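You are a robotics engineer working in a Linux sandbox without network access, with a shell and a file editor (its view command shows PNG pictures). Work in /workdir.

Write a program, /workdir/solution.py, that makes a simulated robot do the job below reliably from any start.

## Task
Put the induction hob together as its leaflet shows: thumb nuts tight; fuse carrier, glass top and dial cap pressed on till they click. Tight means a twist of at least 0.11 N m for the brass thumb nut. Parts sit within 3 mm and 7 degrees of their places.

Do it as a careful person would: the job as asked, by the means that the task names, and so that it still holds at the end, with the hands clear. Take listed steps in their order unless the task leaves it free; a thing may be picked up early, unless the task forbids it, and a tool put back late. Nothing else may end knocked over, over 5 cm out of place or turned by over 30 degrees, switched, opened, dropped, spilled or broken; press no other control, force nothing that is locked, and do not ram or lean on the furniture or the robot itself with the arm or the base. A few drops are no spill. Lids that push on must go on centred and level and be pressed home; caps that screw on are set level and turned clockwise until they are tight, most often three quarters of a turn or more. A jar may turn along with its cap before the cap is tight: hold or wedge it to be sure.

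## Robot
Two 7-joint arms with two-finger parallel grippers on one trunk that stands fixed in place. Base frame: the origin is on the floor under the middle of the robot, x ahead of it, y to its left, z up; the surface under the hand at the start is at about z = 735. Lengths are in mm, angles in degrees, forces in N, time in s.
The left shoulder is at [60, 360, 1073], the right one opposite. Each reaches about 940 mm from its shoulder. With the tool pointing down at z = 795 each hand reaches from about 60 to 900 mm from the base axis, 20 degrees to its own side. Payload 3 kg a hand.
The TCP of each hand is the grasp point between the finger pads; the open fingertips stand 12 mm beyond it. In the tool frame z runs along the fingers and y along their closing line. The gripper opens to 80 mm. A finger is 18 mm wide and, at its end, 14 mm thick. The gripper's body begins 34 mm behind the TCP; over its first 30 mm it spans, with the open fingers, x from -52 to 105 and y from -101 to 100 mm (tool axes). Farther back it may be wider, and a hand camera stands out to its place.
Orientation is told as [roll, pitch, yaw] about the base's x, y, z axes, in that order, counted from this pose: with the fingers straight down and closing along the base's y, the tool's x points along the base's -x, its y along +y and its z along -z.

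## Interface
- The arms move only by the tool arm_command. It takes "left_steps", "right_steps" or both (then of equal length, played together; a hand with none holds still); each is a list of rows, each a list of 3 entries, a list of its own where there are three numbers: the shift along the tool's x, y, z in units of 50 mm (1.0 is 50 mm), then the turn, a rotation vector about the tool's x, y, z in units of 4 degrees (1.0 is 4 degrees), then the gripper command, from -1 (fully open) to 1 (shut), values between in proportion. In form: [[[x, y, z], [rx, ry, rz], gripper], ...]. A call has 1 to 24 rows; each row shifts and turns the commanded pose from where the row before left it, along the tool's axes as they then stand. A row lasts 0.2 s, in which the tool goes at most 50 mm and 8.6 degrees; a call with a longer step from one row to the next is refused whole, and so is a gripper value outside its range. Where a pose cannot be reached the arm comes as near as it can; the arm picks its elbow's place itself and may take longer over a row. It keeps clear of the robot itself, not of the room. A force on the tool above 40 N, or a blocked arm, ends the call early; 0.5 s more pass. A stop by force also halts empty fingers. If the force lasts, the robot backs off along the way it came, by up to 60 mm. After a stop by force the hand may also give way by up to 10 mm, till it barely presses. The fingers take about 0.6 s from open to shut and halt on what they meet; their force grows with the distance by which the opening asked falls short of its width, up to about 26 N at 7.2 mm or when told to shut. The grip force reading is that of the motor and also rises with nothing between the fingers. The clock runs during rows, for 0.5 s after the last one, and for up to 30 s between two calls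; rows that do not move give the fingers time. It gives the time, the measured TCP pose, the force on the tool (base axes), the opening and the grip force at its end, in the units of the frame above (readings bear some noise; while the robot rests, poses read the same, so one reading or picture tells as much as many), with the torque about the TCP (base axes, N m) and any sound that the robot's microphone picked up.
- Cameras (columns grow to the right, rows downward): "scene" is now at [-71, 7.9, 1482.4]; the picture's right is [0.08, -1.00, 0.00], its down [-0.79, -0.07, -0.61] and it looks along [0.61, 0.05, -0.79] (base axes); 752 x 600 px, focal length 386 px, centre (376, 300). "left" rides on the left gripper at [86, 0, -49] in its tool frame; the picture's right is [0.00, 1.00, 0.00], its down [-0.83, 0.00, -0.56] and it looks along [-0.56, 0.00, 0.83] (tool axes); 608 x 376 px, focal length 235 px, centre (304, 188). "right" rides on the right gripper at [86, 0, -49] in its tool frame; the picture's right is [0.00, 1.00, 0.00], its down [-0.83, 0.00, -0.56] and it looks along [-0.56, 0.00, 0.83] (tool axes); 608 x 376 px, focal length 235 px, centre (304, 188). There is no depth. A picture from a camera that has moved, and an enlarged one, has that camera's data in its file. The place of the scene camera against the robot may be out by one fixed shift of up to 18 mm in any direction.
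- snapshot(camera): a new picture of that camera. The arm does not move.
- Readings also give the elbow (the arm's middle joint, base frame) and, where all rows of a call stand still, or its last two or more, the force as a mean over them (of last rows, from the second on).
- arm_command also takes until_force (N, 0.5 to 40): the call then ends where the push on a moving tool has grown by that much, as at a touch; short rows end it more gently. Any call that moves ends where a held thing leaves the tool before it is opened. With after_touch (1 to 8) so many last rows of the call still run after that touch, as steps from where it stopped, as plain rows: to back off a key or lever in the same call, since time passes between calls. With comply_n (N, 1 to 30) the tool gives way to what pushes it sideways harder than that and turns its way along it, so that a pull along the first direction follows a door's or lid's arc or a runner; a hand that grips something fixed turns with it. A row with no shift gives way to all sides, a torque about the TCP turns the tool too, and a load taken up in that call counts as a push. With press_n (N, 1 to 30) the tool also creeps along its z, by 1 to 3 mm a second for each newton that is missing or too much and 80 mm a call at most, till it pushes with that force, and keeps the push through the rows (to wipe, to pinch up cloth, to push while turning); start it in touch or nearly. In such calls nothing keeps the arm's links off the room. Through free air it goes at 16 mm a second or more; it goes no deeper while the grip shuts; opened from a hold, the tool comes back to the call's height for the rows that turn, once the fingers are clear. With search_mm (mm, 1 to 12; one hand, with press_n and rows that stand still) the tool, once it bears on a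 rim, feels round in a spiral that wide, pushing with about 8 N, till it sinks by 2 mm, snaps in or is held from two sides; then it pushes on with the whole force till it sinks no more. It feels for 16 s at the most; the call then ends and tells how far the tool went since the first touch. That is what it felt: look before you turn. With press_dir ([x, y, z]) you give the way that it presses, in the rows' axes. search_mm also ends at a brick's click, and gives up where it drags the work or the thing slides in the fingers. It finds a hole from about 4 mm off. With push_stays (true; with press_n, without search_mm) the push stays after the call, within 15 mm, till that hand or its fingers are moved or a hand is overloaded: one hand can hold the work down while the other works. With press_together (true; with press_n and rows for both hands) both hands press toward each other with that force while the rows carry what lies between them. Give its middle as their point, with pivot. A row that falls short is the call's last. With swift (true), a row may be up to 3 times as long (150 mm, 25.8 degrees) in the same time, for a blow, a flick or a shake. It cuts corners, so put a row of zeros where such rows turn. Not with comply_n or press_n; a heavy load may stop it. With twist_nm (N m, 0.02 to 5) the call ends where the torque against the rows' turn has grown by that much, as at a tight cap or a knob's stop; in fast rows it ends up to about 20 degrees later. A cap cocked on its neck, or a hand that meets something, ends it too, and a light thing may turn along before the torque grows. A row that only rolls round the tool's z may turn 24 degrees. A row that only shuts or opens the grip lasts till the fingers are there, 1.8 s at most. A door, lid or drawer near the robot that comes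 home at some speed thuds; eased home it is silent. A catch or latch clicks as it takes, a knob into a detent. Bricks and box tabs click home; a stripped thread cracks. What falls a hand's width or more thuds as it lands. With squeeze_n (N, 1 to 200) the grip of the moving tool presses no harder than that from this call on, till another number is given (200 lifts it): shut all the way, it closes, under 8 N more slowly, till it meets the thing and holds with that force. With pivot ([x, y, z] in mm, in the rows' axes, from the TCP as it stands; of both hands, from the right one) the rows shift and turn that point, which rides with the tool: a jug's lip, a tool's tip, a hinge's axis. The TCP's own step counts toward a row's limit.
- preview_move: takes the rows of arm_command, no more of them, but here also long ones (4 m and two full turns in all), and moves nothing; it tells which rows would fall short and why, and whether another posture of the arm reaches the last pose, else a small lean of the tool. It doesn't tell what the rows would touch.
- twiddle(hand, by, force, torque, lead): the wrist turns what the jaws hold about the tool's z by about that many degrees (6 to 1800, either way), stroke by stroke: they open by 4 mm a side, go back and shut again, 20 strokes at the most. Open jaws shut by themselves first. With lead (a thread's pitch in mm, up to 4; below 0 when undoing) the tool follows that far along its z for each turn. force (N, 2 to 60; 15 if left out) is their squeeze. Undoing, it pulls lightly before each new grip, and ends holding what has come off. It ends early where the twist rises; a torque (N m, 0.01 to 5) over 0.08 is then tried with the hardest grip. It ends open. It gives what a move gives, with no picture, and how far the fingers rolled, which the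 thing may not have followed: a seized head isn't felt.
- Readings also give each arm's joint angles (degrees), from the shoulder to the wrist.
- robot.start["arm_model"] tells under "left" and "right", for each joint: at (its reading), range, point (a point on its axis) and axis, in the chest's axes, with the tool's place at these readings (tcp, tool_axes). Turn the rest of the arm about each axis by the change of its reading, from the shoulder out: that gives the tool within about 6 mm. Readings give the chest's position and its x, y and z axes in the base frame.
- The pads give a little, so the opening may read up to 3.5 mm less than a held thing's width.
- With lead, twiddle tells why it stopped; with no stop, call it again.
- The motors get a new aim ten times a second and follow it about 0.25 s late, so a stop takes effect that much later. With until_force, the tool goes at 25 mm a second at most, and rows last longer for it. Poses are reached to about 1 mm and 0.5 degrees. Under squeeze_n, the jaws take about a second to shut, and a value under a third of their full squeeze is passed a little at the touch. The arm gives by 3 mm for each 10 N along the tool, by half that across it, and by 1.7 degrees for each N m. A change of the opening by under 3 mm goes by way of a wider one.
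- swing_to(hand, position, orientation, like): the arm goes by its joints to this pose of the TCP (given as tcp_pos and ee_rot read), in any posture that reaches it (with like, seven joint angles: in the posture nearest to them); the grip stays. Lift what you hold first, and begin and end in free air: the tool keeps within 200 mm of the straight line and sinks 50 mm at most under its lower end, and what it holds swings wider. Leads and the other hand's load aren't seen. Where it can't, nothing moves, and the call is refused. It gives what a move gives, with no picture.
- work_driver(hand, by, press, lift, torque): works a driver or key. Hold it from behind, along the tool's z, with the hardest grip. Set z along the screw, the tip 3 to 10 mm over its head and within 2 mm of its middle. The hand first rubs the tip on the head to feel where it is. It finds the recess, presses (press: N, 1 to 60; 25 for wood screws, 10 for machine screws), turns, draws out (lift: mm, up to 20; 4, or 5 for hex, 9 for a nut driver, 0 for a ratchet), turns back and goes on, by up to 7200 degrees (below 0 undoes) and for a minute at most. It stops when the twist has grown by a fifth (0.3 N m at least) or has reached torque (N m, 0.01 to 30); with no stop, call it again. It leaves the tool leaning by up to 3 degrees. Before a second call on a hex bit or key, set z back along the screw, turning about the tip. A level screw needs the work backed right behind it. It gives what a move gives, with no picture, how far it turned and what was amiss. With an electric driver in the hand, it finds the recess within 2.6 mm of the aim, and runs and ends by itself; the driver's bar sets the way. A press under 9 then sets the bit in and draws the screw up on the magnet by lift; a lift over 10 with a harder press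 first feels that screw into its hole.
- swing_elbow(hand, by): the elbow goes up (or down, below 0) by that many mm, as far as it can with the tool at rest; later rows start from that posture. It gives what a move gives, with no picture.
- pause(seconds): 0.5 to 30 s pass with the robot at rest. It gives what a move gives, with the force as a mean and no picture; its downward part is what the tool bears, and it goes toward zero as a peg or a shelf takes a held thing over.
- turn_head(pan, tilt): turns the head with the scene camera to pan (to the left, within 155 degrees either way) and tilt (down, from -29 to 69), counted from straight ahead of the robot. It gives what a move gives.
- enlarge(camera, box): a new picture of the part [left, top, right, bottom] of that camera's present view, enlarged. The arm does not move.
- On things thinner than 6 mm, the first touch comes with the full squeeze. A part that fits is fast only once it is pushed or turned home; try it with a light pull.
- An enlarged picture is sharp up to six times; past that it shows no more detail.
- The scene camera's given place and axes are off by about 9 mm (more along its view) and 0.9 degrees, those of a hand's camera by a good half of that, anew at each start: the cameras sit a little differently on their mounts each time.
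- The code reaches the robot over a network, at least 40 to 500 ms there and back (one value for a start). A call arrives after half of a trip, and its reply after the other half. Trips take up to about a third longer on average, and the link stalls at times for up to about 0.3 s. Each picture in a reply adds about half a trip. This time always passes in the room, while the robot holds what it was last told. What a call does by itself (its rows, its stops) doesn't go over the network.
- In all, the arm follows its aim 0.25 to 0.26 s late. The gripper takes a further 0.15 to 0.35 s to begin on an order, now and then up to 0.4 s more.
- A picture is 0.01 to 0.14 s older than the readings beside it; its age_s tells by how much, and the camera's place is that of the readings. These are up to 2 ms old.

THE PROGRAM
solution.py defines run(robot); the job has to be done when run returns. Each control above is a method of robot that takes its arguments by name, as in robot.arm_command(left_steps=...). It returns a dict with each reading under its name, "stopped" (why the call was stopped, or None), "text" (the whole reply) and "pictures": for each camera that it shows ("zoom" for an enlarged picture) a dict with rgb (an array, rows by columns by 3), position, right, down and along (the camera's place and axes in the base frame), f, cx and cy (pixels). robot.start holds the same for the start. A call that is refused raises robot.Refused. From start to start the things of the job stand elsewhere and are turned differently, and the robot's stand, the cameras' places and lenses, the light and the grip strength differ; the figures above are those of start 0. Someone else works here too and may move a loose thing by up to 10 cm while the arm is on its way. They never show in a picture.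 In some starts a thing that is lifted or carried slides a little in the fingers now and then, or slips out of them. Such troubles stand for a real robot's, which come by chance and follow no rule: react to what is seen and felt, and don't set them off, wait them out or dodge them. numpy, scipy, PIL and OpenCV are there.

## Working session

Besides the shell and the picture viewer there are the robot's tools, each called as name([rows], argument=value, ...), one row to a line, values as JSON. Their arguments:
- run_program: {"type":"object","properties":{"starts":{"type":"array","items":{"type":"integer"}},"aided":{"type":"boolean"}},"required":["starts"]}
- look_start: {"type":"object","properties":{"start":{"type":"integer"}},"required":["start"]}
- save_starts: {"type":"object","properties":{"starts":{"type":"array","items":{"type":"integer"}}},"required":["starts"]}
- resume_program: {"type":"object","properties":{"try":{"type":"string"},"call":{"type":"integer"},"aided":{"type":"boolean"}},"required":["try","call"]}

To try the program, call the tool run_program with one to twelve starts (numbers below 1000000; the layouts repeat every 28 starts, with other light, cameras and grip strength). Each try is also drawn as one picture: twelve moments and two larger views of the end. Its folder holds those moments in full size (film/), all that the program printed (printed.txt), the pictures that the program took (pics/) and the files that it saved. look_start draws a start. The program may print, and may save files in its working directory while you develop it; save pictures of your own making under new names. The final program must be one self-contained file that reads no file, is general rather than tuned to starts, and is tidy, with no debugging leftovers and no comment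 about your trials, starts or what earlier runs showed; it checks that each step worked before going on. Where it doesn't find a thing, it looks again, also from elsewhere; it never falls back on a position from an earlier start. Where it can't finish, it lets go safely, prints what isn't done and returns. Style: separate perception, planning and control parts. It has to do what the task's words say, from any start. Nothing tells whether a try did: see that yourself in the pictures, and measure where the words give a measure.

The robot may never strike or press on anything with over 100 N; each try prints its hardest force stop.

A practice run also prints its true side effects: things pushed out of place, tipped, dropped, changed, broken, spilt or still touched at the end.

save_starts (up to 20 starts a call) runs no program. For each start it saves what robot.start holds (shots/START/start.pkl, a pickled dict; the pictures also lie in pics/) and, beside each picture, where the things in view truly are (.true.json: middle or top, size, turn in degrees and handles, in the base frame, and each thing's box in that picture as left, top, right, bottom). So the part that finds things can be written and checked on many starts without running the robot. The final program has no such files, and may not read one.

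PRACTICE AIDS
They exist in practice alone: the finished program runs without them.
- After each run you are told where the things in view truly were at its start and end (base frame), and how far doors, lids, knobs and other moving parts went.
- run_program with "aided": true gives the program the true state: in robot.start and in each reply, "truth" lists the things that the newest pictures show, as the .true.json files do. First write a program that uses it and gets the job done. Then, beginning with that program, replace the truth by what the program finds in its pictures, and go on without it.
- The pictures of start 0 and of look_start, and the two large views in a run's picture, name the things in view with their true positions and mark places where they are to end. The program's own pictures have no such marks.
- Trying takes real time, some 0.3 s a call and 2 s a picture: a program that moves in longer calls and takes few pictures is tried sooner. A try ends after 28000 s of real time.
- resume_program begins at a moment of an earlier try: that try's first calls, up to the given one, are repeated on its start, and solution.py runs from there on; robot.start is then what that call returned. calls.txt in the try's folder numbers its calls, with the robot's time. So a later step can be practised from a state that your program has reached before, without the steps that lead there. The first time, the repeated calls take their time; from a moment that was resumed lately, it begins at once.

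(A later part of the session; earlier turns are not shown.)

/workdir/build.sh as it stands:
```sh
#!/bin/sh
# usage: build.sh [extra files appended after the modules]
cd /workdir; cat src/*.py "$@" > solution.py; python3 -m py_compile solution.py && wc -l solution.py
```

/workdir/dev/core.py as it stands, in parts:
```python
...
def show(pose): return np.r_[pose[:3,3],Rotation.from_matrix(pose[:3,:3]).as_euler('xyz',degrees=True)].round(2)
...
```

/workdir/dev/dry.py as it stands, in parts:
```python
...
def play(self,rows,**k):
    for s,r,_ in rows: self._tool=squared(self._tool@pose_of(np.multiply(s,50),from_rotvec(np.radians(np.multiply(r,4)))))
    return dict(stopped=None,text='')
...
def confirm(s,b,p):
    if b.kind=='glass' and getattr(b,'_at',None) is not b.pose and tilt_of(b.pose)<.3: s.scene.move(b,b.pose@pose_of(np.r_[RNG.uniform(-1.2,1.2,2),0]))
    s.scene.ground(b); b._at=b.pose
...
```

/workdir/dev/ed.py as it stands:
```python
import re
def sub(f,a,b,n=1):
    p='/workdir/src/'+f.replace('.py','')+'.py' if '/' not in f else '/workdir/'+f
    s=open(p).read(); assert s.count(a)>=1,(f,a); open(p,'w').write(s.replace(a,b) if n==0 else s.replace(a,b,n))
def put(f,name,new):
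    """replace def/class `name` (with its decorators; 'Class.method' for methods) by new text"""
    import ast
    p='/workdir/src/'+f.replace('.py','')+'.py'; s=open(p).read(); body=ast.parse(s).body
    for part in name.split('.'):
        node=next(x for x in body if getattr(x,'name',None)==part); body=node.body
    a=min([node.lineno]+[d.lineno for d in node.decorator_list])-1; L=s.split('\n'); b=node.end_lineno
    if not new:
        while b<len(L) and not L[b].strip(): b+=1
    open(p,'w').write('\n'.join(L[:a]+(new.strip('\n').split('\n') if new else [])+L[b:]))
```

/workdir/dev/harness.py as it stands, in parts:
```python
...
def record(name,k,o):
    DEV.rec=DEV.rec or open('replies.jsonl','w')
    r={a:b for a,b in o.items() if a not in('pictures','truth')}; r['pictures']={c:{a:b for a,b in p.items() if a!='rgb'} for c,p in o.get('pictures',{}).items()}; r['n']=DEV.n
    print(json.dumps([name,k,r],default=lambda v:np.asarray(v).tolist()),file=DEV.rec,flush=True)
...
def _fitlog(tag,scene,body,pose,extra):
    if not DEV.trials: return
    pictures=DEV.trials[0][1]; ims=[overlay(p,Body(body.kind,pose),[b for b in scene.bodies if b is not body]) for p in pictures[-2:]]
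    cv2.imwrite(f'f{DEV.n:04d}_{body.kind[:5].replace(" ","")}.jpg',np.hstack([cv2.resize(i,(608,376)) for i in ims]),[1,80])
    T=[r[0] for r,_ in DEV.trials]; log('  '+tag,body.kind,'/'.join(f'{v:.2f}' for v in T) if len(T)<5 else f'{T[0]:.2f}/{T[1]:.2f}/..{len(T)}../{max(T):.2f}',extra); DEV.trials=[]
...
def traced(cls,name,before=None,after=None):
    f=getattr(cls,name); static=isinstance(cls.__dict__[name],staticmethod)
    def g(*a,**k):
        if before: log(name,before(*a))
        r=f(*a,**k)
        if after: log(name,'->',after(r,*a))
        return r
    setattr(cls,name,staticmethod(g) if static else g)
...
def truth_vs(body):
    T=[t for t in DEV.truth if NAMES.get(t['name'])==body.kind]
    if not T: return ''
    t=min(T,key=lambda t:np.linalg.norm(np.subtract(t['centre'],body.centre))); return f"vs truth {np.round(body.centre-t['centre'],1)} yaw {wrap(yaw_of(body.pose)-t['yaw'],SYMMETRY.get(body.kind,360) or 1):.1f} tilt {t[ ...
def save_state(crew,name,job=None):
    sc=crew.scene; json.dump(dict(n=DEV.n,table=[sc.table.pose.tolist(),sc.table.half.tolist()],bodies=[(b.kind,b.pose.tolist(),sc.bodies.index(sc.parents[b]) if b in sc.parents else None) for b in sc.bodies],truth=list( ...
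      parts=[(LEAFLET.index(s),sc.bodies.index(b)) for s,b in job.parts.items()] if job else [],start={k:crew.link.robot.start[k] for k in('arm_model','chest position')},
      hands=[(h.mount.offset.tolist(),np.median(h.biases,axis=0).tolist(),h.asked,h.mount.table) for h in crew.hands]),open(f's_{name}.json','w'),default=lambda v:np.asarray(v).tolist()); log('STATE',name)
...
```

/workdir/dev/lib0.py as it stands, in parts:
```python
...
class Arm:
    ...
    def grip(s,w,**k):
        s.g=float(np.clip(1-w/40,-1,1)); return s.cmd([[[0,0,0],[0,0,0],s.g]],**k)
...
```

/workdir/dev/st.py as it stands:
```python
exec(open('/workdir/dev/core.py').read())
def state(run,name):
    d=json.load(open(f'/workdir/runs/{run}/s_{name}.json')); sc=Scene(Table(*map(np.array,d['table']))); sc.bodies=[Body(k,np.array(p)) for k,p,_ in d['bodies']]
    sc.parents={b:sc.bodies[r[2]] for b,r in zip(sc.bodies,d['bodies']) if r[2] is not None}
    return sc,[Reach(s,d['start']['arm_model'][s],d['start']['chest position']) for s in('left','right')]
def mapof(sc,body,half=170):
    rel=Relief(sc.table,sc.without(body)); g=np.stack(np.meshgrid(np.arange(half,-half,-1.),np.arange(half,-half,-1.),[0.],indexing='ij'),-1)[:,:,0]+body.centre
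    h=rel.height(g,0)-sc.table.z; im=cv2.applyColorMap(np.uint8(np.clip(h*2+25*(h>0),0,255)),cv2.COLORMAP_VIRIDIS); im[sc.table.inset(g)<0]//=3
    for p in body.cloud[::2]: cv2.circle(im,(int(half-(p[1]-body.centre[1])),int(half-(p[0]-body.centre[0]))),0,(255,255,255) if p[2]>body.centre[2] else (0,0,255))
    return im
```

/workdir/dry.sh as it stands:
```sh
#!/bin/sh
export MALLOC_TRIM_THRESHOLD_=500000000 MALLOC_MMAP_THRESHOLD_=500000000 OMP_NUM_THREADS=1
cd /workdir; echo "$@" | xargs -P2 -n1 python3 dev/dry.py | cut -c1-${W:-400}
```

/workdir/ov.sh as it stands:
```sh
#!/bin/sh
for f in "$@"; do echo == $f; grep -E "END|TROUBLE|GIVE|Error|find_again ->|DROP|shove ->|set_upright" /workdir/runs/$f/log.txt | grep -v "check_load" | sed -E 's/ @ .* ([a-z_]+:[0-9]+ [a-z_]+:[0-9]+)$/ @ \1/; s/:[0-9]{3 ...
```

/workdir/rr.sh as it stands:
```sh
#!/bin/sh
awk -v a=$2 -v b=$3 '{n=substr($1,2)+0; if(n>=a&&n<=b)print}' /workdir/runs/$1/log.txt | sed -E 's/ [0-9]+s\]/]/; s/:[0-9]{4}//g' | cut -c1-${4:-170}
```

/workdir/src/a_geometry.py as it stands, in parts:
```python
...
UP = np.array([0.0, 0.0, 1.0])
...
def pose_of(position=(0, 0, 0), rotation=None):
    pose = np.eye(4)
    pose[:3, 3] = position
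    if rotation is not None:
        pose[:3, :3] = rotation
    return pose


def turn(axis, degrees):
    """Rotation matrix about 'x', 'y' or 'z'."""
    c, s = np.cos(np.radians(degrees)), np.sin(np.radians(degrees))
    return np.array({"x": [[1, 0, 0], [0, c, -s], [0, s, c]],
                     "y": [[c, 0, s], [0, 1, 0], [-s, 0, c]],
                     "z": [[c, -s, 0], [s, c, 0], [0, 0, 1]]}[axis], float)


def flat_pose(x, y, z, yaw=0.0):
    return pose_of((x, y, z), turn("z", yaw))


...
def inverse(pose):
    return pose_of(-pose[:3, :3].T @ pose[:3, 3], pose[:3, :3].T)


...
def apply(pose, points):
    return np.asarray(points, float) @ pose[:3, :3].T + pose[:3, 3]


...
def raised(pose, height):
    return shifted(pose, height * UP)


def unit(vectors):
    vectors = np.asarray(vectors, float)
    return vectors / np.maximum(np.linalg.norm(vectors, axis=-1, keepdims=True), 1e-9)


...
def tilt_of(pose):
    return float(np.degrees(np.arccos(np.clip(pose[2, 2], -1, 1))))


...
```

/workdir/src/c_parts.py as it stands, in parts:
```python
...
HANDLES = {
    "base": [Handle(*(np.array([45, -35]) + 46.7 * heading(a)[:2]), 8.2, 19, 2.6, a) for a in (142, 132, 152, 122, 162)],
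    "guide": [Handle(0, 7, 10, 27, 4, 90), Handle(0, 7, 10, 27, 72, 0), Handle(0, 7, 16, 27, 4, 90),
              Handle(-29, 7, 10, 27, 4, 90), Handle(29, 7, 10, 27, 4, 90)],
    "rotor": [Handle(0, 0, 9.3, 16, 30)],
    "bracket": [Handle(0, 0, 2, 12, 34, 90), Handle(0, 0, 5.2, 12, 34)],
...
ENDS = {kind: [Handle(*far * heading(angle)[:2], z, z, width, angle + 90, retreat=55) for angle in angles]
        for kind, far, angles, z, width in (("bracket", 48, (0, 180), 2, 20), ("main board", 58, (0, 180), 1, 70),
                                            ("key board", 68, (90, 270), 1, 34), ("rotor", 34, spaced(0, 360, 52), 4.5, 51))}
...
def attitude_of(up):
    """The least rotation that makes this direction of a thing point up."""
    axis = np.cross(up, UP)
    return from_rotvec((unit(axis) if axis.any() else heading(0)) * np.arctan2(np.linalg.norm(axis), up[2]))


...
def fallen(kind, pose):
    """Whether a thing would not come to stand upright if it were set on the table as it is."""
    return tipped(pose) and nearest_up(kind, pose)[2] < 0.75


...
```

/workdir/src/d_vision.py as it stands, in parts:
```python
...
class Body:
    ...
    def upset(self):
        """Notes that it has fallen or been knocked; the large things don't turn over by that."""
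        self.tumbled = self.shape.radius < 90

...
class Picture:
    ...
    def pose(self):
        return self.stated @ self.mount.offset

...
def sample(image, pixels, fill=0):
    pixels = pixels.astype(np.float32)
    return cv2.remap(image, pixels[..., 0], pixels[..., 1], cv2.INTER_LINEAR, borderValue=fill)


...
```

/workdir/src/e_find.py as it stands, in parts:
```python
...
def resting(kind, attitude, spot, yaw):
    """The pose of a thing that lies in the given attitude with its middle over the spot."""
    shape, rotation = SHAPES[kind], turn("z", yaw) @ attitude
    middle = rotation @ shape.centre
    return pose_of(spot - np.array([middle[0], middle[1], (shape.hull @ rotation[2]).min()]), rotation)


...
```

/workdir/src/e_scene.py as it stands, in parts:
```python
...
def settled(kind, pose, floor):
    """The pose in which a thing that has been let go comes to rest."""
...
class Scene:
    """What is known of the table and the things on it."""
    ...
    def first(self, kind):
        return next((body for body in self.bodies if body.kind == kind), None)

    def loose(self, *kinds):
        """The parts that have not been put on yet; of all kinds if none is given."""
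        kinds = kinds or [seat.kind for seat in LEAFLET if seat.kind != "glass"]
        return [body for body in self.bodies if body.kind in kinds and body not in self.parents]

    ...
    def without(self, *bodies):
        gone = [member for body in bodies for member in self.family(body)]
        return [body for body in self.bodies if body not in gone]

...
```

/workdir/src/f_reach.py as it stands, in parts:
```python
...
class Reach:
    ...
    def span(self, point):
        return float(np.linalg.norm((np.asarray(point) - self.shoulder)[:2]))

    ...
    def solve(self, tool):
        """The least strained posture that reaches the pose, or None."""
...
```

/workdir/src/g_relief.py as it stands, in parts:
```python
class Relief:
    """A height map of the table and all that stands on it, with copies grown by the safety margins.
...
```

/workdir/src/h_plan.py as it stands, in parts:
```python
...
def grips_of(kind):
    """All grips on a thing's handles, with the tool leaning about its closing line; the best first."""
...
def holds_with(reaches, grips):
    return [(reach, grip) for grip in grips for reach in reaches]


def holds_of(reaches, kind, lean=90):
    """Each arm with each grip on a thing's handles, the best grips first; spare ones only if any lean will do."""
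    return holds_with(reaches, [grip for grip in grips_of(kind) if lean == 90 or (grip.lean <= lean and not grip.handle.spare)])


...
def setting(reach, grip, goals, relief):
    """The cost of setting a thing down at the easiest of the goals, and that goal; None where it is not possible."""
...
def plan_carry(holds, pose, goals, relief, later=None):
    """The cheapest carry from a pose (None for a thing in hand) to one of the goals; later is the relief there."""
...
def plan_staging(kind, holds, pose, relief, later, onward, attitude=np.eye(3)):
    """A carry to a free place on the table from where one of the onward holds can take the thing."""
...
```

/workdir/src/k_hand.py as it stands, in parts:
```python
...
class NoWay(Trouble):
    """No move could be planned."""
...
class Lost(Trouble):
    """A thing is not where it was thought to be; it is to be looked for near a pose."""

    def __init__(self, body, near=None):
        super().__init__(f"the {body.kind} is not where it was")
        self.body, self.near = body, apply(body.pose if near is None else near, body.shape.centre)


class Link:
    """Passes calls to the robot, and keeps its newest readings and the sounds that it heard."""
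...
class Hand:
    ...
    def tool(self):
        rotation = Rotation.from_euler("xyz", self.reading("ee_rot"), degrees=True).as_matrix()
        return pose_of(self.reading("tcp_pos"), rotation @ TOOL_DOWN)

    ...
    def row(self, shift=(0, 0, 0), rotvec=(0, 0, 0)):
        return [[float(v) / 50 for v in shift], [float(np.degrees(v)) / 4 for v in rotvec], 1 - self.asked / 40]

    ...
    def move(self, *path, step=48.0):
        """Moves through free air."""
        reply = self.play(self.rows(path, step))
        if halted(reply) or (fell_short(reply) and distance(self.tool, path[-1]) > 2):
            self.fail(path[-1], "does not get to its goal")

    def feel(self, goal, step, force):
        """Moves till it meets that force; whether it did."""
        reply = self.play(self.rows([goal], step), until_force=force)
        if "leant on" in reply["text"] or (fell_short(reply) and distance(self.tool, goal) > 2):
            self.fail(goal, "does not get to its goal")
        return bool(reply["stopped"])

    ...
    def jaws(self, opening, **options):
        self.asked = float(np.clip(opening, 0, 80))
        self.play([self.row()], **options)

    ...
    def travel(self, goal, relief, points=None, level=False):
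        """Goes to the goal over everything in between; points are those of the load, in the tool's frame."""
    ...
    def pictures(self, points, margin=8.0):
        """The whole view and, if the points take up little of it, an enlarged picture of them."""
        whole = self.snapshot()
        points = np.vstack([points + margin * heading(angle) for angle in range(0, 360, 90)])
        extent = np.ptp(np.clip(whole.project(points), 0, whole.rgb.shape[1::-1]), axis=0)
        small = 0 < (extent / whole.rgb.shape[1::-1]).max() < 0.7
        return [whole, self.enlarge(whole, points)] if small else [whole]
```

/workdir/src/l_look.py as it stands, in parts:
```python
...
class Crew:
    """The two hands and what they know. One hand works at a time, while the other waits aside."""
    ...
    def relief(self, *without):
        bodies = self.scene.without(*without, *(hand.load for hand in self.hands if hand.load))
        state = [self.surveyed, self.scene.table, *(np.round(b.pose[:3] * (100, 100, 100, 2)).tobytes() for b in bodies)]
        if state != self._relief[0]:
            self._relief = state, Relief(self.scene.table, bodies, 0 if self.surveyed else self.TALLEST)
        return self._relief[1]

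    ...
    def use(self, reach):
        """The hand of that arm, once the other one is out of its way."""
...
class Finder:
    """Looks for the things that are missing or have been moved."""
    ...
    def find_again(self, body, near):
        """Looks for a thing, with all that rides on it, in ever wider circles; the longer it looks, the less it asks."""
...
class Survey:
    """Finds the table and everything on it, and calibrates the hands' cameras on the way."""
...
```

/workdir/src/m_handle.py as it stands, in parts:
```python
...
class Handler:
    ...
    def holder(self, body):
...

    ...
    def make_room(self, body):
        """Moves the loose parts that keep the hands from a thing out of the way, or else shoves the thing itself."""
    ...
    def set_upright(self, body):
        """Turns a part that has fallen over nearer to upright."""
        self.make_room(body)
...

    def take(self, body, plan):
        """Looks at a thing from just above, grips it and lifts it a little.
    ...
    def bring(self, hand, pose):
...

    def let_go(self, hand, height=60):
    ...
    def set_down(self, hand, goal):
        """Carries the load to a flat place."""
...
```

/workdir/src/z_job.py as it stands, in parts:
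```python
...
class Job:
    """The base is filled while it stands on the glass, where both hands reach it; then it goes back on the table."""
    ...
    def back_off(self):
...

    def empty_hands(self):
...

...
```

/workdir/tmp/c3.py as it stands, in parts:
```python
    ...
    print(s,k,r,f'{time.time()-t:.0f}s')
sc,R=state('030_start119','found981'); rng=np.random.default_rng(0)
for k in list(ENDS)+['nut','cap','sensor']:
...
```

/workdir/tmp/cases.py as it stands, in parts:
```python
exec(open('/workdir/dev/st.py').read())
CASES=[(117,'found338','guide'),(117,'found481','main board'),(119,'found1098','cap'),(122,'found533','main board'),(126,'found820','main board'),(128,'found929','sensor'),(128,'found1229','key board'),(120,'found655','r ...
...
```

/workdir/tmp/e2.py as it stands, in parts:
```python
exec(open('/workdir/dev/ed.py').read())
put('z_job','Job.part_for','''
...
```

```bash
cd /workdir; cat > dev/t11.py <<'E'

import random
RND=random.Random(); DEV.cap=9000
_cs=chamfer_share
def chamfer_share(nut,pic):
    r=_cs(nut,pic); log('  CHAMFER',r,truth_vs(nut)); return r
_rc=Scene.reconsider
def _logrc(self,body,pictures):
    before=body.pose; ok=_rc(self,body,pictures); DEV.trials=[((body.borne,body.pose),pictures)]
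    _fitlog('recon' if ok else 'RECON-FAIL',self,body,body.pose,f'tilt {tilt_of(before):.0f}>{tilt_of(body.pose):.0f} {truth_vs(body)}'); return ok
Scene.reconsider=_logrc
_fa=Finder.find_again
def _fa2(self,body,near):
    save_state(self.crew,f'seek{DEV.n}'); r=_fa(self,body,near); save_state(self.crew,f'found{DEV.n}'); return r
Finder.find_again=_fa2
traced(Handler,'shove',lambda s,b,w:f'{b.kind} {show(b.pose)}',lambda r,s,b,w:f'{show(b.pose)} {truth_vs(b)}')
E
cp dev/t11.py dev/tlog.py; sed -i 's/DEV.cap=9000/DEV.cap=4200/' dev/tlog.py
cat >> dev/t11.py <<'E'
class Cap(Exception): pass
_l2=Link.call
def _capped(self,name,**k):
    if DEV.n>DEV.limit and name=='snapshot' and not any(h.load for h in DEV.crew.hands): raise Cap()
    return _l2(self,name,**k)
Link.call=_capped; DEV.limit=9999
def run(robot):
    crew=DEV.crew=Crew(robot); record('start',{},robot.start)
    Survey(crew).run(); sc=crew.scene; save_state(crew,'survey'); job=Job(crew); H=job.handler; R=crew.reaches
    def pick(body): return H.take(body,lambda:plan_staging(body.kind,holds_of(R,body.kind,10),body.pose,crew.relief(body),crew.relief(body),holds_of(R,body.kind,10)[:20]))
    def drop(body,inbase=False):
        c=pick(body)
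        if not c: return None
        hand=H.holder(body); goal=raised(c.goal,RND.uniform(60,110))
        if inbase:
            spots=[apply(job.base.pose,(RND.uniform(-90,90),RND.uniform(-55,55),110)) for _ in range(2)]; spot=min(spots,key=lambda p:abs(hand.reach.span(p)-550))
            s=setting(hand.reach,hand.grip,[flat_pose(*spot,a) for a in range(0,360,30)],crew.relief())
            if not s: H.set_down(hand,c.goal); return None
            goal=s[1]
        H.bring(hand,goal)
        if not inbase:
            with contextlib.suppress(Trouble): hand.move(max((hand.tool@pose_of(rotation=turn('x',a)) for a in (25,-25)),key=lambda t:(lambda p:p.slack if p else -1)(hand.reach.solve(t))))
        near=hand.tool@hand.hold; hand.load=None; hand.jaws(hand.opening+9); hand.play([hand.row()]*3); body.upset(); log('DROP',body.kind,inbase); return Lost(body,near)
    def overturn(body):
        def plan():
            rel=crew.relief(body)
            for tilt in (112,104):
              for g in [g for g in grips_of(body.kind) if g.lean>=38 and not g.handle.spare][::-1]:
                z=g.tool[:3,2]*(1,1,0); up=np.cos(np.radians(tilt))*UP-np.sin(np.radians(tilt))*unit(z)
                for gg in (g,replace(g,tool=g.tool@flat_pose(0,0,0,180))):
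                    gg=replace(gg,handle=replace(g.handle,retreat=90)); hs=holds_with(R,[gg]); c=plan_staging(body.kind,hs,body.pose,rel,rel,hs,attitude_of(up))
                    if c: return c
        c=H.take(body,plan)
        if not c: return None
        hand=H.holder(body); H.bring(hand,raised(c.goal,20)); hand.feel(raised(c.goal,-4)@inverse(hand.hold),3,3)
        hand.grip=replace(hand.grip,handle=replace(hand.grip.handle,width=75)); H.let_go(hand); body.upset(); log('DROP',body.kind,'over'); return Lost(body,settled(body.kind,body.pose,sc.table.z))
    def recover(body,lost):
        w=0; troubled=True; lost=[lost]
        while w<5:
            try:
                if troubled: job.back_off(); troubled=False
                elif lost: job.empty_hands(); job.finder.find_again(lost[-1].body,lost[-1].near); lost.pop()
                elif fallen(body.kind,body.pose) and not H.holder(body): H.set_upright(body)
                elif H.holder(body): job.empty_hands()
                else:
                    H.make_room(body); hs=holds_of(R,body.kind); c=plan_carry(hs,body.pose,[body.pose],crew.relief(body))
                    if not c: raise NoWay('no take')
                    hand=crew.use(c.reach); hand.travel(raised(body.pose@c.grip.entry,70),crew.relief()); job.finder.confirm(body,hand.pictures(body.cloud))
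                    if not fallen(body.kind,body.pose): log('RESULT',body.kind,'tilt',round(tilt_of(body.pose)),truth_vs(body)); return
            except Trouble as t:
                w+=t.weight; troubled=True; lost+=[t]*isinstance(t,Lost)
        log('RESULT',body.kind,'GIVE UP')
    longs=RND.sample(list(ENDS),2)
    todo=[('nut',drop),(longs[0],overturn),('nut',drop),('sensor' if RND.random()<.5 else RND.choice(['inlet','cap','display','sink','fuse']),drop),(longs[1],overturn)]
    used=[]
    for kind,act in todo+[(k,lambda b:drop(b,True)) for k in RND.sample(['grille','rotor','inlet','bracket'],4)]:
        inbase=act not in (drop,overturn)
        if (DEV.n>430 and not inbase): continue
        body=next((b for b in sc.loose(kind) if b not in used),None)
        if not body: continue
        used.append(body); DEV.limit=DEV.n+(70 if inbase else 150)
        try:
            job.back_off(); job.empty_hands(); lost=act(body)
            if lost: recover(body,lost)
            else: log('SKIP',kind); continue
        except Cap: log('RESULT',kind,'CAP')
        except Trouble: log('RESULT',kind,'setup trouble')
        except Exception: log('Error',traceback.format_exc()[-900:])
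        if inbase: break
    log('END cpu',time.process_time()-DEV.t0)
E
cat > tmp/c4.py <<'E'
exec(open('/workdir/dev/st.py').read())
for run in ('030_start119','030_start117','030_start128'):
  sc,R=state(run,'survey')
  for k in ENDS:
    body=sc.first(k)
    if not body: continue
    rel=Relief(sc.table,sc.without(body)); t=time.time()
    def plan():
        for tilt in (112,104):
          for g in [g for g in grips_of(body.kind) if g.lean>=38 and not g.handle.spare][::-1]:
            z=g.tool[:3,2]*(1,1,0); up=np.cos(np.radians(tilt))*UP-np.sin(np.radians(tilt))*unit(z)
            for gg in (g,replace(g,tool=g.tool@flat_pose(0,0,0,180))):
                gg=replace(gg,handle=replace(g.handle,retreat=90)); hs=holds_with(R,[gg]); c=plan_staging(body.kind,hs,body.pose,rel,rel,hs,attitude_of(up))
                if c: return c
    c=plan(); print(run,k,c and (round(tilt_of(c.goal)),round(tilt_of(settled(k,c.goal,735))),round(180-tilt_of(c.goal@c.grip.tool))),round(time.time()-t))
E
OMP_NUM_THREADS=1 timeout 300 python3 tmp/c4.py
```

```text
030_start119 bracket None 8
030_start119 main board (104, 174, 57) 9
030_start119 key board (104, 166, 57) 7
030_start119 rotor None 18
030_start117 bracket None 16
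030_start117 main board (104, 174, 57) 8
030_start117 key board (104, 166, 66) 3
030_start117 rotor None 19
030_start128 bracket None 12
030_start128 main board (104, 174, 66) 8
030_start128 key board (104, 166, 57) 7
030_start128 rotor None 19
```

```bash
cd /workdir; for f in tmp/c4.py dev/t11.py; do sed -i 's/for tilt in (112,104):/for tilt,short in (((104,0),) if "board" in body.kind else ((120,45),(110,45))):/; s/retreat=90))/retreat=70,short=short))/; s/if g.lean>=38 and not g.handle.spare\]\[::-1\]/if g.lean>=38 and not g.handle.spare][::-1][:3]/' $f; done
python3 - <<'E'
exec(open('/workdir/dev/ed.py').read())
sub('dev/t11.py','H.bring(hand,raised(c.goal,20)); hand.feel(raised(c.goal,-4)@inverse(hand.hold),3,3)','H.bring(hand,raised(c.goal,c.grip.handle.short or 20)); c.grip.handle.short or hand.feel(raised(c.goal,-4)@inverse(hand.hold),3,3)')
E
OMP_NUM_THREADS=1 timeout 300 python3 tmp/c4.py | grep -v board; W=200 Q=1 ./dry.sh 028_start58 025_start40
```

```text
030_start119 bracket None 0
030_start119 rotor None 1
030_start117 bracket None 0
030_start117 rotor None 5
030_start128 bracket None 0
030_start128 rotor None 5
40 OK 28s 5 coilL38@872 sensL28@865 PAIRb PAIRg
58 OK 66s 4 PAIRg PAIRb PAIRg
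```

```bash
cd /workdir; for f in tmp/c4.py dev/t11.py; do sed -i 's/((120,45),(110,45))/((114,45),(114,68))/; s/if g.lean>=38 and not g.handle.spare\]\[::-1\]\[:3\]/if g.lean>=38 and g.handle is HANDLES[body.kind][0]][::-1][:2]/' $f; done
OMP_NUM_THREADS=1 timeout 300 python3 tmp/c4.py | grep -v board; python3 - <<'E'
exec(open('/workdir/dev/core.py').read())
for k in ('bracket','rotor'): print(k,sorted({g.lean for g in grips_of(k)}))
E
```

```text
030_start119 bracket None 0
030_start119 rotor None 1
030_start117 bracket None 0
030_start117 rotor None 4
030_start128 bracket None 0
030_start128 rotor None 5
bracket [0, 10, 19, 28, 38, 47]
rotor [0, 10, 19, 28, 38, 47]
```

```bash
cd /workdir; for f in tmp/c4.py dev/t11.py; do sed -i 's/\[::-1\]\[:2\]/[::-1]/; s/((114,45),(114,68))/((110,68),)/' $f; done
sed -i 's/  for k in ENDS:/  for k in ("bracket","rotor"):/' tmp/c4.py; OMP_NUM_THREADS=1 timeout 300 python3 tmp/c4.py
```

```text
030_start119 bracket None 0
030_start119 rotor None 10
030_start117 bracket None 0
030_start117 rotor None 10
030_start128 bracket None 0
030_start128 rotor None 11
```

```bash
cd /workdir; python3 - <<'E'
exec(open('/workdir/dev/ed.py').read())
for f in ('tmp/c4.py','dev/t11.py'):
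    sub(f,' and g.handle is HANDLES[body.kind][0]',' and not g.handle.spare')
    sub(f,'c=plan_staging(body.kind,hs,body.pose,rel,rel,hs,attitude_of(up))','c=plan_carry(hs,body.pose,[resting(body.kind,attitude_of(up),body.pose[:3,3],a) for a in range(0,360,30)],rel) if short else plan_staging(body.kind,hs,body.pose,rel,rel,hs,attitude_of(up))')
E
OMP_NUM_THREADS=1 timeout 300 python3 tmp/c4.py; ./build.sh dev/harness.py dev/t11.py
```

```text
030_start119 bracket (110, 90, 72) 0
030_start119 rotor (110, 180, 63) 1
030_start117 bracket (110, 90, 63) 0
030_start117 rotor (110, 180, 63) 0
030_start128 bracket (110, 90, 63) 0
030_start128 rotor (110, 180, 63) 0
3513 solution.py
```

run_program(starts=[56,57,60,61,62,63], aided=true)

```text
start 56: the program ran to its end; ended at 789 s after 463 calls; force stops 0; side effects: hob bracket on the floor; picture: runs/031_start56/film.png
truly, at the start (base frame, mm): hob base middle [689.0, 343.0, 761.0], turned -135.0 degrees; hob fan rotor middle [759.0, -249.0, 743.0], turned 5.0 degrees; hob fan bracket middle [587.0, 443.0, 741.0], turned -133.0 degrees; air guide middle [765.0, 15.0, 748.0], turned -132.0 degrees; hob main board middle [635.0, -121.0, 746.0], turned -132.0 degrees; hob heat sink middle [634.0, 0.0, 753.0], turned -136.0 degrees; mains inlet middle [238.0, 104.0, 745.0], turned 27.0 degrees; vent grille middle [800.0, -57.0, 747.0], turned -177.0 degrees; hob coil middle [845.0, 197.0, 744.0], turned -134.0 degrees; green key board middle [670.0, -190.0, 752.0], turned -45.0 degrees; display module middle [724.0, 55.0, 744.0], turned 133.0 degrees; red fuse carrier middle [837.0, -155.0, 744.0], turned 79.0 degrees; brass thumb nut middle [430.0, 322.0, 741.0], turned -18.0 degrees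; brass thumb nut middle [455.0, 365.0, 741.0], turned 101.0 degrees; hob glass top middle [458.0, 93.0, 778.0], turned -138.0 degrees; hob dial cap middle [322.0, 223.0, 743.0], turned -46.0 degrees
truly, at the end (base frame, mm): hob base middle [689.0, 343.0, 761.0], turned -135.0 degrees; hob fan rotor middle [754.0, -280.0, 743.0], turned -60.0 degrees; hob fan bracket middle [454.0, 532.0, 6.0], turned -133.0 degrees; air guide middle [765.0, 15.0, 748.0], turned -132.0 degrees; hob main board middle [571.0, -199.0, 746.0], turned 66.0 degrees; hob heat sink middle [634.0, 0.0, 753.0], turned -136.0 degrees; mains inlet middle [696.0, -72.0, 745.0], turned 30.0 degrees; vent grille middle [675.0, -322.0, 747.0], turned -150.0 degrees; hob coil middle [845.0, 197.0, 744.0], turned -134.0 degrees; green key board middle [670.0, -190.0, 752.0], turned -45.0 degrees; display module middle [724.0, 55.0, 744.0], turned 133.0 degrees; red fuse carrier middle [837.0, -155.0, 744.0], turned 79.0 degrees; brass thumb nut middle [423.0, 265.0, 741.0], turned -12.0 degrees; brass thumb nut middle [726.0, 210.0, 741.0], turned 17.0 degrees; hob glass top middle [458.0, 93.0, 778.0], turned -138.0 degrees; hob dial cap middle [322.0, 223.0, 743.0], turned -46.0 degrees

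start 57: the program ran to its end; ended at 762 s after 386 calls; force stops 0; side effects: none; picture: runs/031_start57/film.png
truly, at the start (base frame, mm): hob base middle [830.0, 5.0, 761.0], turned -180.0 degrees; hob fan rotor middle [674.0, -265.0, 743.0], turned -172.0 degrees; hob fan bracket middle [875.0, 166.0, 741.0], turned -179.0 degrees; air guide middle [598.0, -485.0, 748.0], turned -139.0 degrees; hob main board middle [450.0, -275.0, 746.0], turned -180.0 degrees; hob heat sink middle [336.0, -242.0, 749.0], turned 95.0 degrees; mains inlet middle [358.0, 146.0, 745.0], turned 168.0 degrees; vent grille middle [527.0, -466.0, 747.0], turned 166.0 degrees; hob coil middle [838.0, -218.0, 744.0], turned -180.0 degrees; heat sensor middle [630.0, -364.0, 743.0], turned 156.0 degrees; green key board middle [438.0, -350.0, 752.0], turned -91.0 degrees; display module middle [508.0, -188.0, 748.0], turned 180.0 degrees; red fuse carrier middle [372.0, -170.0, 744.0], turned 123.0 degrees; brass thumb nut middle [691.0, -134.0, 741.0], turned 122.0 degrees; brass thumb nut middle [633.0, 140.0, 741.0], turned -76.0 degrees; brass thumb nut middle [547.0, 154.0, 741.0], turned 157.0 degrees
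truly, at the end (base frame, mm): hob base middle [830.0, 5.0, 761.0], turned -180.0 degrees; hob fan rotor middle [459.0, -422.0, 743.0], turned 173.0 degrees; hob fan bracket middle [875.0, 166.0, 741.0], turned -179.0 degrees; air guide middle [598.0, -485.0, 748.0], turned -139.0 degrees; hob main board middle [450.0, -275.0, 746.0], turned -180.0 degrees; hob heat sink middle [336.0, -242.0, 749.0], turned 95.0 degrees; mains inlet middle [674.0, -235.0, 745.0], turned 60.0 degrees; vent grille middle [590.0, -415.0, 747.0], turned 90.0 degrees; hob coil middle [838.0, -218.0, 744.0], turned -180.0 degrees; heat sensor middle [630.0, -364.0, 743.0], turned 156.0 degrees; green key board middle [438.0, -350.0, 752.0], turned -91.0 degrees; display module middle [508.0, -188.0, 748.0], turned -180.0 degrees; red fuse carrier middle [372.0, -170.0, 744.0], turned 123.0 degrees; brass thumb nut middle [712.0, -163.0, 741.0], turned -139.0 degrees; brass thumb nut middle [633.0, 140.0, 741.0], turned -76.0 degrees; brass thumb nut middle [578.0, -362.0, 741.0], turned 71.0 degrees

start 60: the program ran to its end; ended at 511 s after 316 calls; force stops 0; side effects: none; picture: runs/031_start60/film.png
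truly, at the start (base frame, mm): hob base middle [724.0, 306.0, 761.0], turned -134.0 degrees; hob fan rotor middle [767.0, 42.0, 743.0], turned -135.0 degrees; hob fan bracket middle [633.0, 431.0, 741.0], turned -136.0 degrees; air guide middle [786.0, -49.0, 748.0], turned -136.0 degrees; hob main board middle [652.0, -172.0, 746.0], turned -129.0 degrees; hob heat sink middle [677.0, -16.0, 753.0], turned -135.0 degrees; mains inlet middle [312.0, 97.0, 745.0], turned -116.0 degrees; vent grille middle [815.0, -156.0, 747.0], turned -158.0 degrees; hob coil middle [888.0, 155.0, 744.0], turned -135.0 degrees; heat sensor middle [594.0, -99.0, 744.0], turned -135.0 degrees; green key board middle [714.0, -231.0, 752.0], turned 141.0 degrees; display module middle [873.0, -288.0, 744.0], turned -43.0 degrees; red fuse carrier middle [556.0, -221.0, 744.0], turned 148.0 degrees; brass thumb nut middle [484.0, 268.0, 741.0], turned 76.0 degrees; hob glass top middle [493.0, 33.0, 778.0], turned -137.0 degrees; hob dial cap middle [388.0, 191.0, 743.0], turned -118.0 degrees
truly, at the end (base frame, mm): hob base middle [724.0, 306.0, 761.0], turned -134.0 degrees; hob fan rotor middle [819.0, -4.0, 744.0], turned 97.0 degrees; air guide middle [796.0, -59.0, 744.0], turned -122.0 degrees; hob main board middle [652.0, -172.0, 746.0], turned -129.0 degrees; hob heat sink middle [677.0, -16.0, 753.0], turned -135.0 degrees; mains inlet middle [312.0, 97.0, 745.0], turned -116.0 degrees; vent grille middle [815.0, -156.0, 747.0], turned -158.0 degrees; hob coil middle [888.0, 155.0, 744.0], turned -135.0 degrees; heat sensor middle [594.0, -99.0, 744.0], turned -135.0 degrees; green key board middle [742.0, -234.0, 752.0], turned 162.0 degrees; display module middle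 [873.0, -288.0, 744.0], turned -43.0 degrees; red fuse carrier middle [748.0, -375.0, 744.0], turned 180.0 degrees; brass thumb nut middle [562.0, 193.0, 741.0], turned -93.0 degrees; brass thumb nut middle [805.0, -254.0, 741.0], turned -108.0 degrees; hob glass top middle [493.0, 33.0, 778.0], turned -137.0 degrees; hob dial cap middle [388.0, 191.0, 743.0], turned -118.0 degrees

start 61: the program ran to its end; ended at 638 s after 452 calls; force stops 0; side effects: hob bracket on the floor; picture: runs/031_start61/film.png
truly, at the start (base frame, mm): hob base middle [742.0, 314.0, 761.0], turned -135.0 degrees; hob fan rotor middle [773.0, 33.0, 743.0], turned -122.0 degrees; hob fan bracket middle [651.0, 429.0, 741.0], turned -136.0 degrees; air guide middle [917.0, -190.0, 748.0], turned -55.0 degrees; hob main board middle [651.0, -155.0, 746.0], turned -133.0 degrees; hob heat sink middle [744.0, -339.0, 749.0], turned 1.0 degrees; mains inlet middle [331.0, 116.0, 745.0], turned -30.0 degrees; vent grille middle [861.0, -114.0, 747.0], turned 58.0 degrees; hob coil middle [888.0, 155.0, 744.0], turned -135.0 degrees; heat sensor middle [594.0, -99.0, 744.0], turned -135.0 degrees; green key board middle [746.0, -199.0, 752.0], turned -44.0 degrees; display module middle [747.0, -84.0, 744.0], turned 84.0 degrees; red fuse carrier middle [798.0, -246.0, 744.0], turned -14.0 degrees; brass thumb nut middle [489.0, 252.0, 741.0], turned -159.0 degrees; brass thumb nut middle [378.0, -29.0, 741.0], turned 77.0 degrees; hob glass top middle [511.0, 58.0, 778.0], turned -135.0 degrees
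truly, at the end (base frame, mm): hob base middle [742.0, 314.0, 761.0], turned -135.0 degrees; hob fan rotor middle [793.0, 92.0, 746.0], turned 53.0 degrees; hob fan bracket middle [628.0, 317.0, 6.0], turned 13.0 degrees; air guide middle [917.0, -190.0, 748.0], turned -55.0 degrees; hob main board middle [651.0, -155.0, 746.0], turned -133.0 degrees; hob heat sink middle [744.0, -339.0, 749.0], turned 1.0 degrees; mains inlet middle [675.0, 283.0, 752.0], turned 90.0 degrees; vent grille middle [861.0, -114.0, 747.0], turned 58.0 degrees; hob coil middle [888.0, 155.0, 744.0], turned -135.0 degrees; heat sensor middle [527.0, -163.0, 743.0], turned -40.0 degrees; green key board middle [746.0, -199.0, 752.0], turned -44.0 degrees; display module middle [747.0, -84.0, 744.0], turned 84.0 degrees; red fuse carrier middle [798.0, -246.0, 744.0], turned -14.0 degrees; brass thumb nut middle [649.0, -280.0, 741.0], turned 169.0 degrees; brass thumb nut middle [378.0, -29.0, 741.0], turned 77.0 degrees; hob glass top middle [511.0, 58.0, 778.0], turned -135.0 degrees

start 62: the program ran to its end; ended at 443 s after 256 calls; force stops 0; side effects: none; picture: runs/031_start62/film.png
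truly, at the start (base frame, mm): hob base middle [689.0, 343.0, 761.0], turned -135.0 degrees; hob fan rotor middle [725.0, 82.0, 743.0], turned -136.0 degrees; hob fan bracket middle [589.0, 457.0, 741.0], turned -140.0 degrees; air guide middle [865.0, -129.0, 748.0], turned -127.0 degrees; hob main board middle [666.0, -82.0, 746.0], turned 44.0 degrees; hob heat sink middle [691.0, -273.0, 749.0], turned 123.0 degrees; mains inlet middle [307.0, 184.0, 745.0], turned -80.0 degrees; vent grille middle [768.0, -18.0, 747.0], turned -146.0 degrees; hob coil middle [859.0, 195.0, 744.0], turned -131.0 degrees; heat sensor middle [481.0, -113.0, 743.0], turned 81.0 degrees; green key board middle [754.0, -225.0, 752.0], turned -139.0 degrees; display module middle [818.0, -96.0, 744.0], turned -92.0 degrees; red fuse carrier middle [622.0, -203.0, 744.0], turned 165.0 degrees; brass thumb nut middle [421.0, 281.0, 741.0], turned -15.0 degrees; brass thumb nut middle [266.0, 94.0, 741.0], turned -35.0 degrees; hob glass top middle [459.0, 93.0, 778.0], turned -134.0 degrees
truly, at the end (base frame, mm): hob base middle [689.0, 343.0, 761.0], turned -135.0 degrees; hob fan rotor middle [727.0, 141.0, 743.0], turned 78.0 degrees; hob fan bracket middle [648.0, 298.0, 760.0], turned -150.0 degrees; air guide middle [865.0, -129.0, 748.0], turned -127.0 degrees; hob main board middle [666.0, -82.0, 746.0], turned 44.0 degrees; hob heat sink middle [691.0, -273.0, 749.0], turned 123.0 degrees; mains inlet middle [307.0, 184.0, 745.0], turned -80.0 degrees; vent grille middle [768.0, -18.0, 747.0], turned -146.0 degrees; hob coil middle [859.0, 195.0, 744.0], turned -131.0 degrees; heat sensor middle [748.0, 508.0, 743.0], turned -143.0 degrees; green key board middle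 [821.0, -178.0, 752.0], turned -154.0 degrees; display module middle [818.0, -96.0, 744.0], turned -92.0 degrees; red fuse carrier middle [622.0, -203.0, 744.0], turned 165.0 degrees; brass thumb nut middle [620.0, 133.0, 741.0], turned -122.0 degrees; brass thumb nut middle [555.0, -153.0, 741.0], turned -108.0 degrees; brass thumb nut middle [266.0, 94.0, 741.0], turned -35.0 degrees

start 63: the program ran to its end; ended at 756 s after 423 calls; force stops 0; side effects: hob knob on the floor; picture: runs/031_start63/film.png
truly, at the start (base frame, mm): hob base middle [684.0, 351.0, 761.0], turned -130.0 degrees; hob fan rotor middle [733.0, 89.0, 743.0], turned -144.0 degrees; hob fan bracket middle [599.0, 511.0, 741.0], turned -138.0 degrees; air guide middle [756.0, 4.0, 748.0], turned -134.0 degrees; hob main board middle [619.0, -124.0, 746.0], turned -135.0 degrees; hob heat sink middle [844.0, -155.0, 749.0], turned -103.0 degrees; mains inlet middle [362.0, 227.0, 745.0], turned -49.0 degrees; vent grille middle [781.0, -79.0, 747.0], turned -43.0 degrees; hob coil middle [859.0, 202.0, 744.0], turned -134.0 degrees; heat sensor middle [684.0, -283.0, 743.0], turned 34.0 degrees; green key board middle [737.0, -239.0, 752.0], turned -149.0 degrees; display module middle [523.0, -182.0, 744.0], turned 152.0 degrees; red fuse carrier middle [479.0, -119.0, 744.0], turned 94.0 degrees; brass thumb nut middle [439.0, 317.0, 741.0], turned 63.0 degrees; brass thumb nut middle [482.0, 267.0, 741.0], turned 39.0 degrees; brass thumb nut middle [260.0, 162.0, 741.0], turned 10.0 degrees
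truly, at the end (base frame, mm): hob base middle [684.0, 351.0, 761.0], turned -130.0 degrees; hob fan rotor middle [725.0, 155.0, 743.0], turned -139.0 degrees; hob fan bracket middle [622.0, 523.0, 741.0], turned -169.0 degrees; air guide middle [756.0, 4.0, 748.0], turned -134.0 degrees; hob main board middle [619.0, -124.0, 746.0], turned -135.0 degrees; hob heat sink middle [844.0, -155.0, 749.0], turned -103.0 degrees; mains inlet middle [703.0, 72.0, 745.0], turned 150.0 degrees; vent grille middle [738.0, -150.0, 747.0], turned 30.0 degrees; hob coil middle [859.0, 202.0, 744.0], turned -134.0 degrees; green key board middle [737.0, -239.0, 752.0], turned -149.0 degrees; display module middle [523.0, -182.0, 744.0], turned 152.0 degrees; red fuse carrier middle [479.0, -119.0, 744.0], turned 94.0 degrees; hob glass top middle [461.0, 99.0, 778.0], turned -137.0 degrees; hob parts rack middle [598.0, -25.0, 740.0], turned -135.0 degrees; glass rest middle [461.0, 99.0, 749.0], turned -137.0 degrees; hob leaflet middle [1031.0, 72.0, 868.0], turned -137.0 degrees
```

```bash
cd /workdir; for s in 56 57 60 61 62 63; do echo == $s; grep -E "END|TROUBLE|RESULT|Error|find_again ->|DROP|shove ->|set_upright|CHAMFER|SKIP" runs/031_start$s/log.txt | sed -E 's/ @ .* ([a-z_]+:[0-9]+ [a-z_]+:[0-9]+)$/ @ \1/; s/:[0-9]{3,4}//g; s/ is not where it was/ lost/; s/find_again ->/found/; s/\] TROUBLE (the )?/] !/; s/ [0-9]+s\]/]/; s/vs truth \[[^]]*\] yaw [^ ]*//; s/(CHAMFER [01]\.[0-9]{1,2})[0-9]*/\1/; /CHAMFER/!s/([0-9])\.[0-9]+/\1/g; s/(set_upright [a-z ]+) .*/\1/' | cut -c1-100 | tr '\n' ' '; echo; done
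```

```text
== 56
[99] !nut lost @ take confirm [99] RESULT nut setup trouble [118] DROP main board over [118] !main board lost @ run overturn [120] found 818 510 757 -173 -0 -32  tilt 175 [120] set_upright main board [131] shove -> 834 488 757 -173 0 -40  tilt 175 [156] set_upright main board [178] set_upright main board [183] !main board lost @ take confirm [187] found 571 -199 735 0 0 66  tilt 0 [190] RESULT main board tilt 0  tilt 0 [208] DROP nut False [208] !nut lost @ run drop [211] found 725 209 735 0 0 0  tilt 0 [211] shove -> 725 209 735 0 0 0  tilt 0 [211] !no take @ run recover [212] shove -> 725 209 735 0 0 0  tilt 0 [212] !no take @ run recover [212] shove -> 725 209 735 0 0 0  tilt 0 [212] !no take @ run recover [212] RESULT nut GIVE UP [231] DROP inlet False [231] !inlet lost @ run drop [234] found 718 -22 746 -90 0 -59  tilt 90 [234] set_upright inlet [263] RESULT inlet tilt 0  tilt 0 [285] DROP bracket over [285] !bracket lost @ run overturn [415] RESULT bracket CAP [438] SKIP rotor [463] SKIP grille [463] END cpu 103 
== 57
[98] DROP nut False [98] !nut lost @ run drop [101] found 578 -362 735 0 0 -0  tilt 0 [105]   CHAMFER 0.0  tilt 0 [105] RESULT nut tilt 0  tilt 0 [106] SKIP bracket [121] DROP nut False [121] !nut lost @ run drop [144] found 546 -223 735 0 0 0  tilt 180 [147]   CHAMFER 1.0  tilt 180 [147] set_upright nut [150]   CHAMFER None  tilt 180 [155] !nut lost @ take grasp [158] found 604 -302 735 -0 0 0  tilt 180 [161]   CHAMFER 0.92  tilt 180 [161] set_upright nut [164]   CHAMFER 0.9  tilt 180 [185]   CHAMFER 0.95  tilt 90 [185] set_upright nut [188]   CHAMFER None  tilt 90 [209]   CHAMFER None  tilt 0 [212]   CHAMFER 0.12  tilt 0 [212] RESULT nut tilt 0  tilt 0 [229] DROP cap False [229] !cap lost @ run drop [254] found 630 -257 752 -92 0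 -37  [254] set_upright cap [313] RESULT cap tilt 0  [331] DROP rotor over [331] !rotor lost @ run overturn [333] found 458 -421 735 0 0 17  tilt 0 [336] RESULT rotor tilt 0  tilt 0 [362] SKIP inlet [386] SKIP grille [386] END cpu 88 
== 60
[123] DROP nut False [123] !nut lost @ run drop [126] found 805 -253 735 0 0 -0  tilt 0 [129]   CHAMFER 0.0  tilt 0 [129] RESULT nut tilt 0  tilt 0 [151] DROP rotor over [151] !rotor lost @ run overturn [180] found 818 -3 735 0 0 45  tilt 3 [184] RESULT rotor tilt 0  tilt 3 [185] SKIP nut [202] DROP fuse False [202] !fuse lost @ run drop [205] found 772 -338 741 -90 0 155  tilt 90 [205] set_upright fuse [231] RESULT fuse tilt 0  tilt 0 [245] !key board lost @ play check_load [245] RESULT key board setup trouble [262] DROP bracket True [262] !bracket lost @ _run_code:88 <module>:74 run <lambda> drop [316] RESULT bracket CAP [316] END cpu 43 
== 61
[101] DROP nut False [101] !nut lost @ run drop [104] found 726 -286 735 0 0 0  tilt 90 [107]   CHAMFER None  tilt 90 [107] set_upright nut [110]   CHAMFER None  tilt 90 [130]   CHAMFER 0.0  tilt 0 [133]   CHAMFER 0.0  tilt 0 [133] RESULT nut tilt 0  tilt 0 [151] DROP rotor over [151] !rotor lost @ run overturn [175] found 793 92 738 3 -4 1  tilt 6 [180] RESULT rotor tilt 5  tilt 6 [197] DROP sensor False [197] !sensor lost @ run drop [220] found 754 -263 746 -89 -0 -31  tilt 90 [220] set_upright sensor [250] RESULT sensor tilt 0  tilt 0 [270] DROP bracket over [270] !bracket lost @ run overturn [400] !bracket is not to be found @ run recover _fa2 find_again [401] RESULT bracket CAP [417] DROP inlet True [417] !inlet lost @ _run_code:88 <module>:74 run <lambda> drop [449] found 674 283 741 -0 -0 89  tilt 0 [452] RESULT inlet tilt 0  tilt 0 [452] END cpu 72 
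== 62
[115] DROP nut False [115] !nut lost @ run drop [118] found 555 -153 735 0 0 -0  tilt 0 [122]   CHAMFER 0.0  tilt 0 [122] RESULT nut tilt 0  tilt 0 [127] !key board lost @ take confirm [127] RESULT key board setup trouble [134] SKIP nut [151] DROP sensor False [151] !sensor lost @ run drop [154] found 746 510 735 0 0 -0  tilt 180 [157] set_upright sensor [157] shove -> 747 508 752 180 0 0  tilt 180 [157] !sensor has fallen over and can't be set upright @ recover set_upright [158] set_upright sensor [158] shove -> 747 508 752 180 0 0  tilt 180 [158] !sensor has fallen over and can't be set upright @ recover set_upright [159] set_upright sensor [159] shove -> 747 508 752 180 0 0  tilt 180 [159] !sensor has fallen over and can't be set upright @ recover set_upright [159] RESULT sensor GIVE UP [177] DROP rotor over [177] !rotor lost @ run overturn [180] found 726 140 735 0 0 25  tilt 0 [183] RESULT rotor tilt 0  tilt 0 [197] DROP bracket True [197] !bracket lost @ _run_code:88 <module>:74 run <lambda> drop [256] RESULT bracket CAP [256] END cpu 51 
== 63
[116] DROP nut False [116] !nut lost @ run drop [119] found 638 -235 735 0 0 0  tilt 0 [123]   CHAMFER 0.0  tilt 0 [123] RESULT nut tilt 0  tilt 0 [143] DROP bracket over [143] !bracket lost @ run overturn [148] found 622 523 735 0 0 11  tilt 0 [151] RESULT bracket tilt 0  tilt 0 [169] DROP nut False [169] !nut lost @ run drop [175] found 703 -353 735 0 0 0  tilt 0 [178]   CHAMFER 0.0  tilt 0 [178] RESULT nut tilt 0  tilt 0 [196] DROP cap False [196] !cap lost @ run drop [291] !cap is not to be found @ run recover _fa2 find_again [330] RESULT cap CAP [347] DROP rotor over [347] !rotor lost @ run overturn [369] found 725 155 735 0 0 14  tilt 0 [372] RESULT rotor tilt 0  tilt 0 [397] SKIP grille [423] SKIP inlet [423] END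 cpu 54 
```

```bash
cd /workdir; for f in runs/02[5-9]_start*/log.txt; do grep -A40 "check_load" $f | awk -v f=$(echo $f | sed 's/runs.//; s/.log.txt//; s/start//') '/check_load/{k=$5; w=""; for(i=NF-4;i<NF;i++){x=$i; sub(/:.*/,"",x); w=w" "x}; p=1} /find_again ->/&&p{printf "%s %s%s z%d %d %d; ", f,k,w,$7,$8,$9; p=0}'; done | sed 's/ play//g; s/ seat bring travel/ T/g; s/ take grasp move/ G/g; s/set_down bring travel/sT/g' | fold -w 250; echo; ./rr.sh 031_start57 148 158 150;  ./rr.sh 031_start56 97 99;  ./rr.sh 031_start62 125 127
```

```text
025_43 coil T z735 0 0; 025_46 nut bring travel move z744 90 0; 025_48 sensor sT z735 0 0; 025_49 main T z735 0 0; 025_49 key T z735 0 0; 025_50 coil T z735 0 0; 025_51 fuse T z735 0 0; 025_51 coil sT z735 0 0; 028_54 main T z735 0 0; 028_54 nut T z7
35 0 0; 028_54 nut T z735 0 0; 028_54 key T z735 0 0; 028_58 sink sT z741 118 90; 028_58 nut T z744 90 0; 028_65 guide T z734 0 0; 028_65 grille T z740 126 90; 028_65 grille set_down descend move z734 0 0; 028_65 key T z734 0 0; 028_71 base sT z735 0
 0; 029_108 bracket T z735 0 0; 029_111 main T z734 0 0; 029_111 nut sT z734 0 0; 029_86 guide T z744 120 0; 029_86 main @ grasp move z735 0 0; 029_93 display set_down descend move z735 0 31; 029_93 sink sT z772 -178 0; 029_93 nut T z735 0 0; 
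[150]   fit nut 0.95 d -0.0 0.4 0.0 0.0 0.0 0.0
[150]   recon nut 0.95 tilt 180>180 vs truth [-0.1  0.1  0.1] yaw 0.1 tilt 180
[150]   CHAMFER None vs truth [-0.1  0.1  0.1] yaw 0.1 tilt 180
[150] grasp nut right lean 150 skew 0 handle 18.0 open 30 vs truth [-0.1  0.1  0.1] yaw 0.1 tilt 180
[153]   . arm_c ('until_force', 6) r z 753.5 F [0.3, -0.1, 0.0] w 30.4 
[155] TROUBLE the nut is not where it was @ set_upright take grasp
[156] STATE seek156
[156] find_again nut [ 547. -224.  741.]
[158]   recognise nut 1 views: nut 0.91 @605,-303
[158] find_again -> 604.6 -302.6 735.1 -0.0 0.0 0.0 vs truth [-0.4  0.4  0.1] yaw 0.0 tilt 180
[158] STATE found158
[99]   FIT-FAIL nut 0.03/0.01 d 5.6 -1.6 -0.0 0.0 0.0 0.0
[99] TROUBLE the nut is not where it was @ run drop pick take confirm
[99] RESULT nut setup trouble
[127]   FIT-FAIL key board 0.03/0.01 d 0.6 0.1 0.0 -0.0 -0.0 9.4
[127] TROUBLE the key board is not where it was @ <module>:74 run overturn take confirm
[127] RESULT key board setup trouble
```

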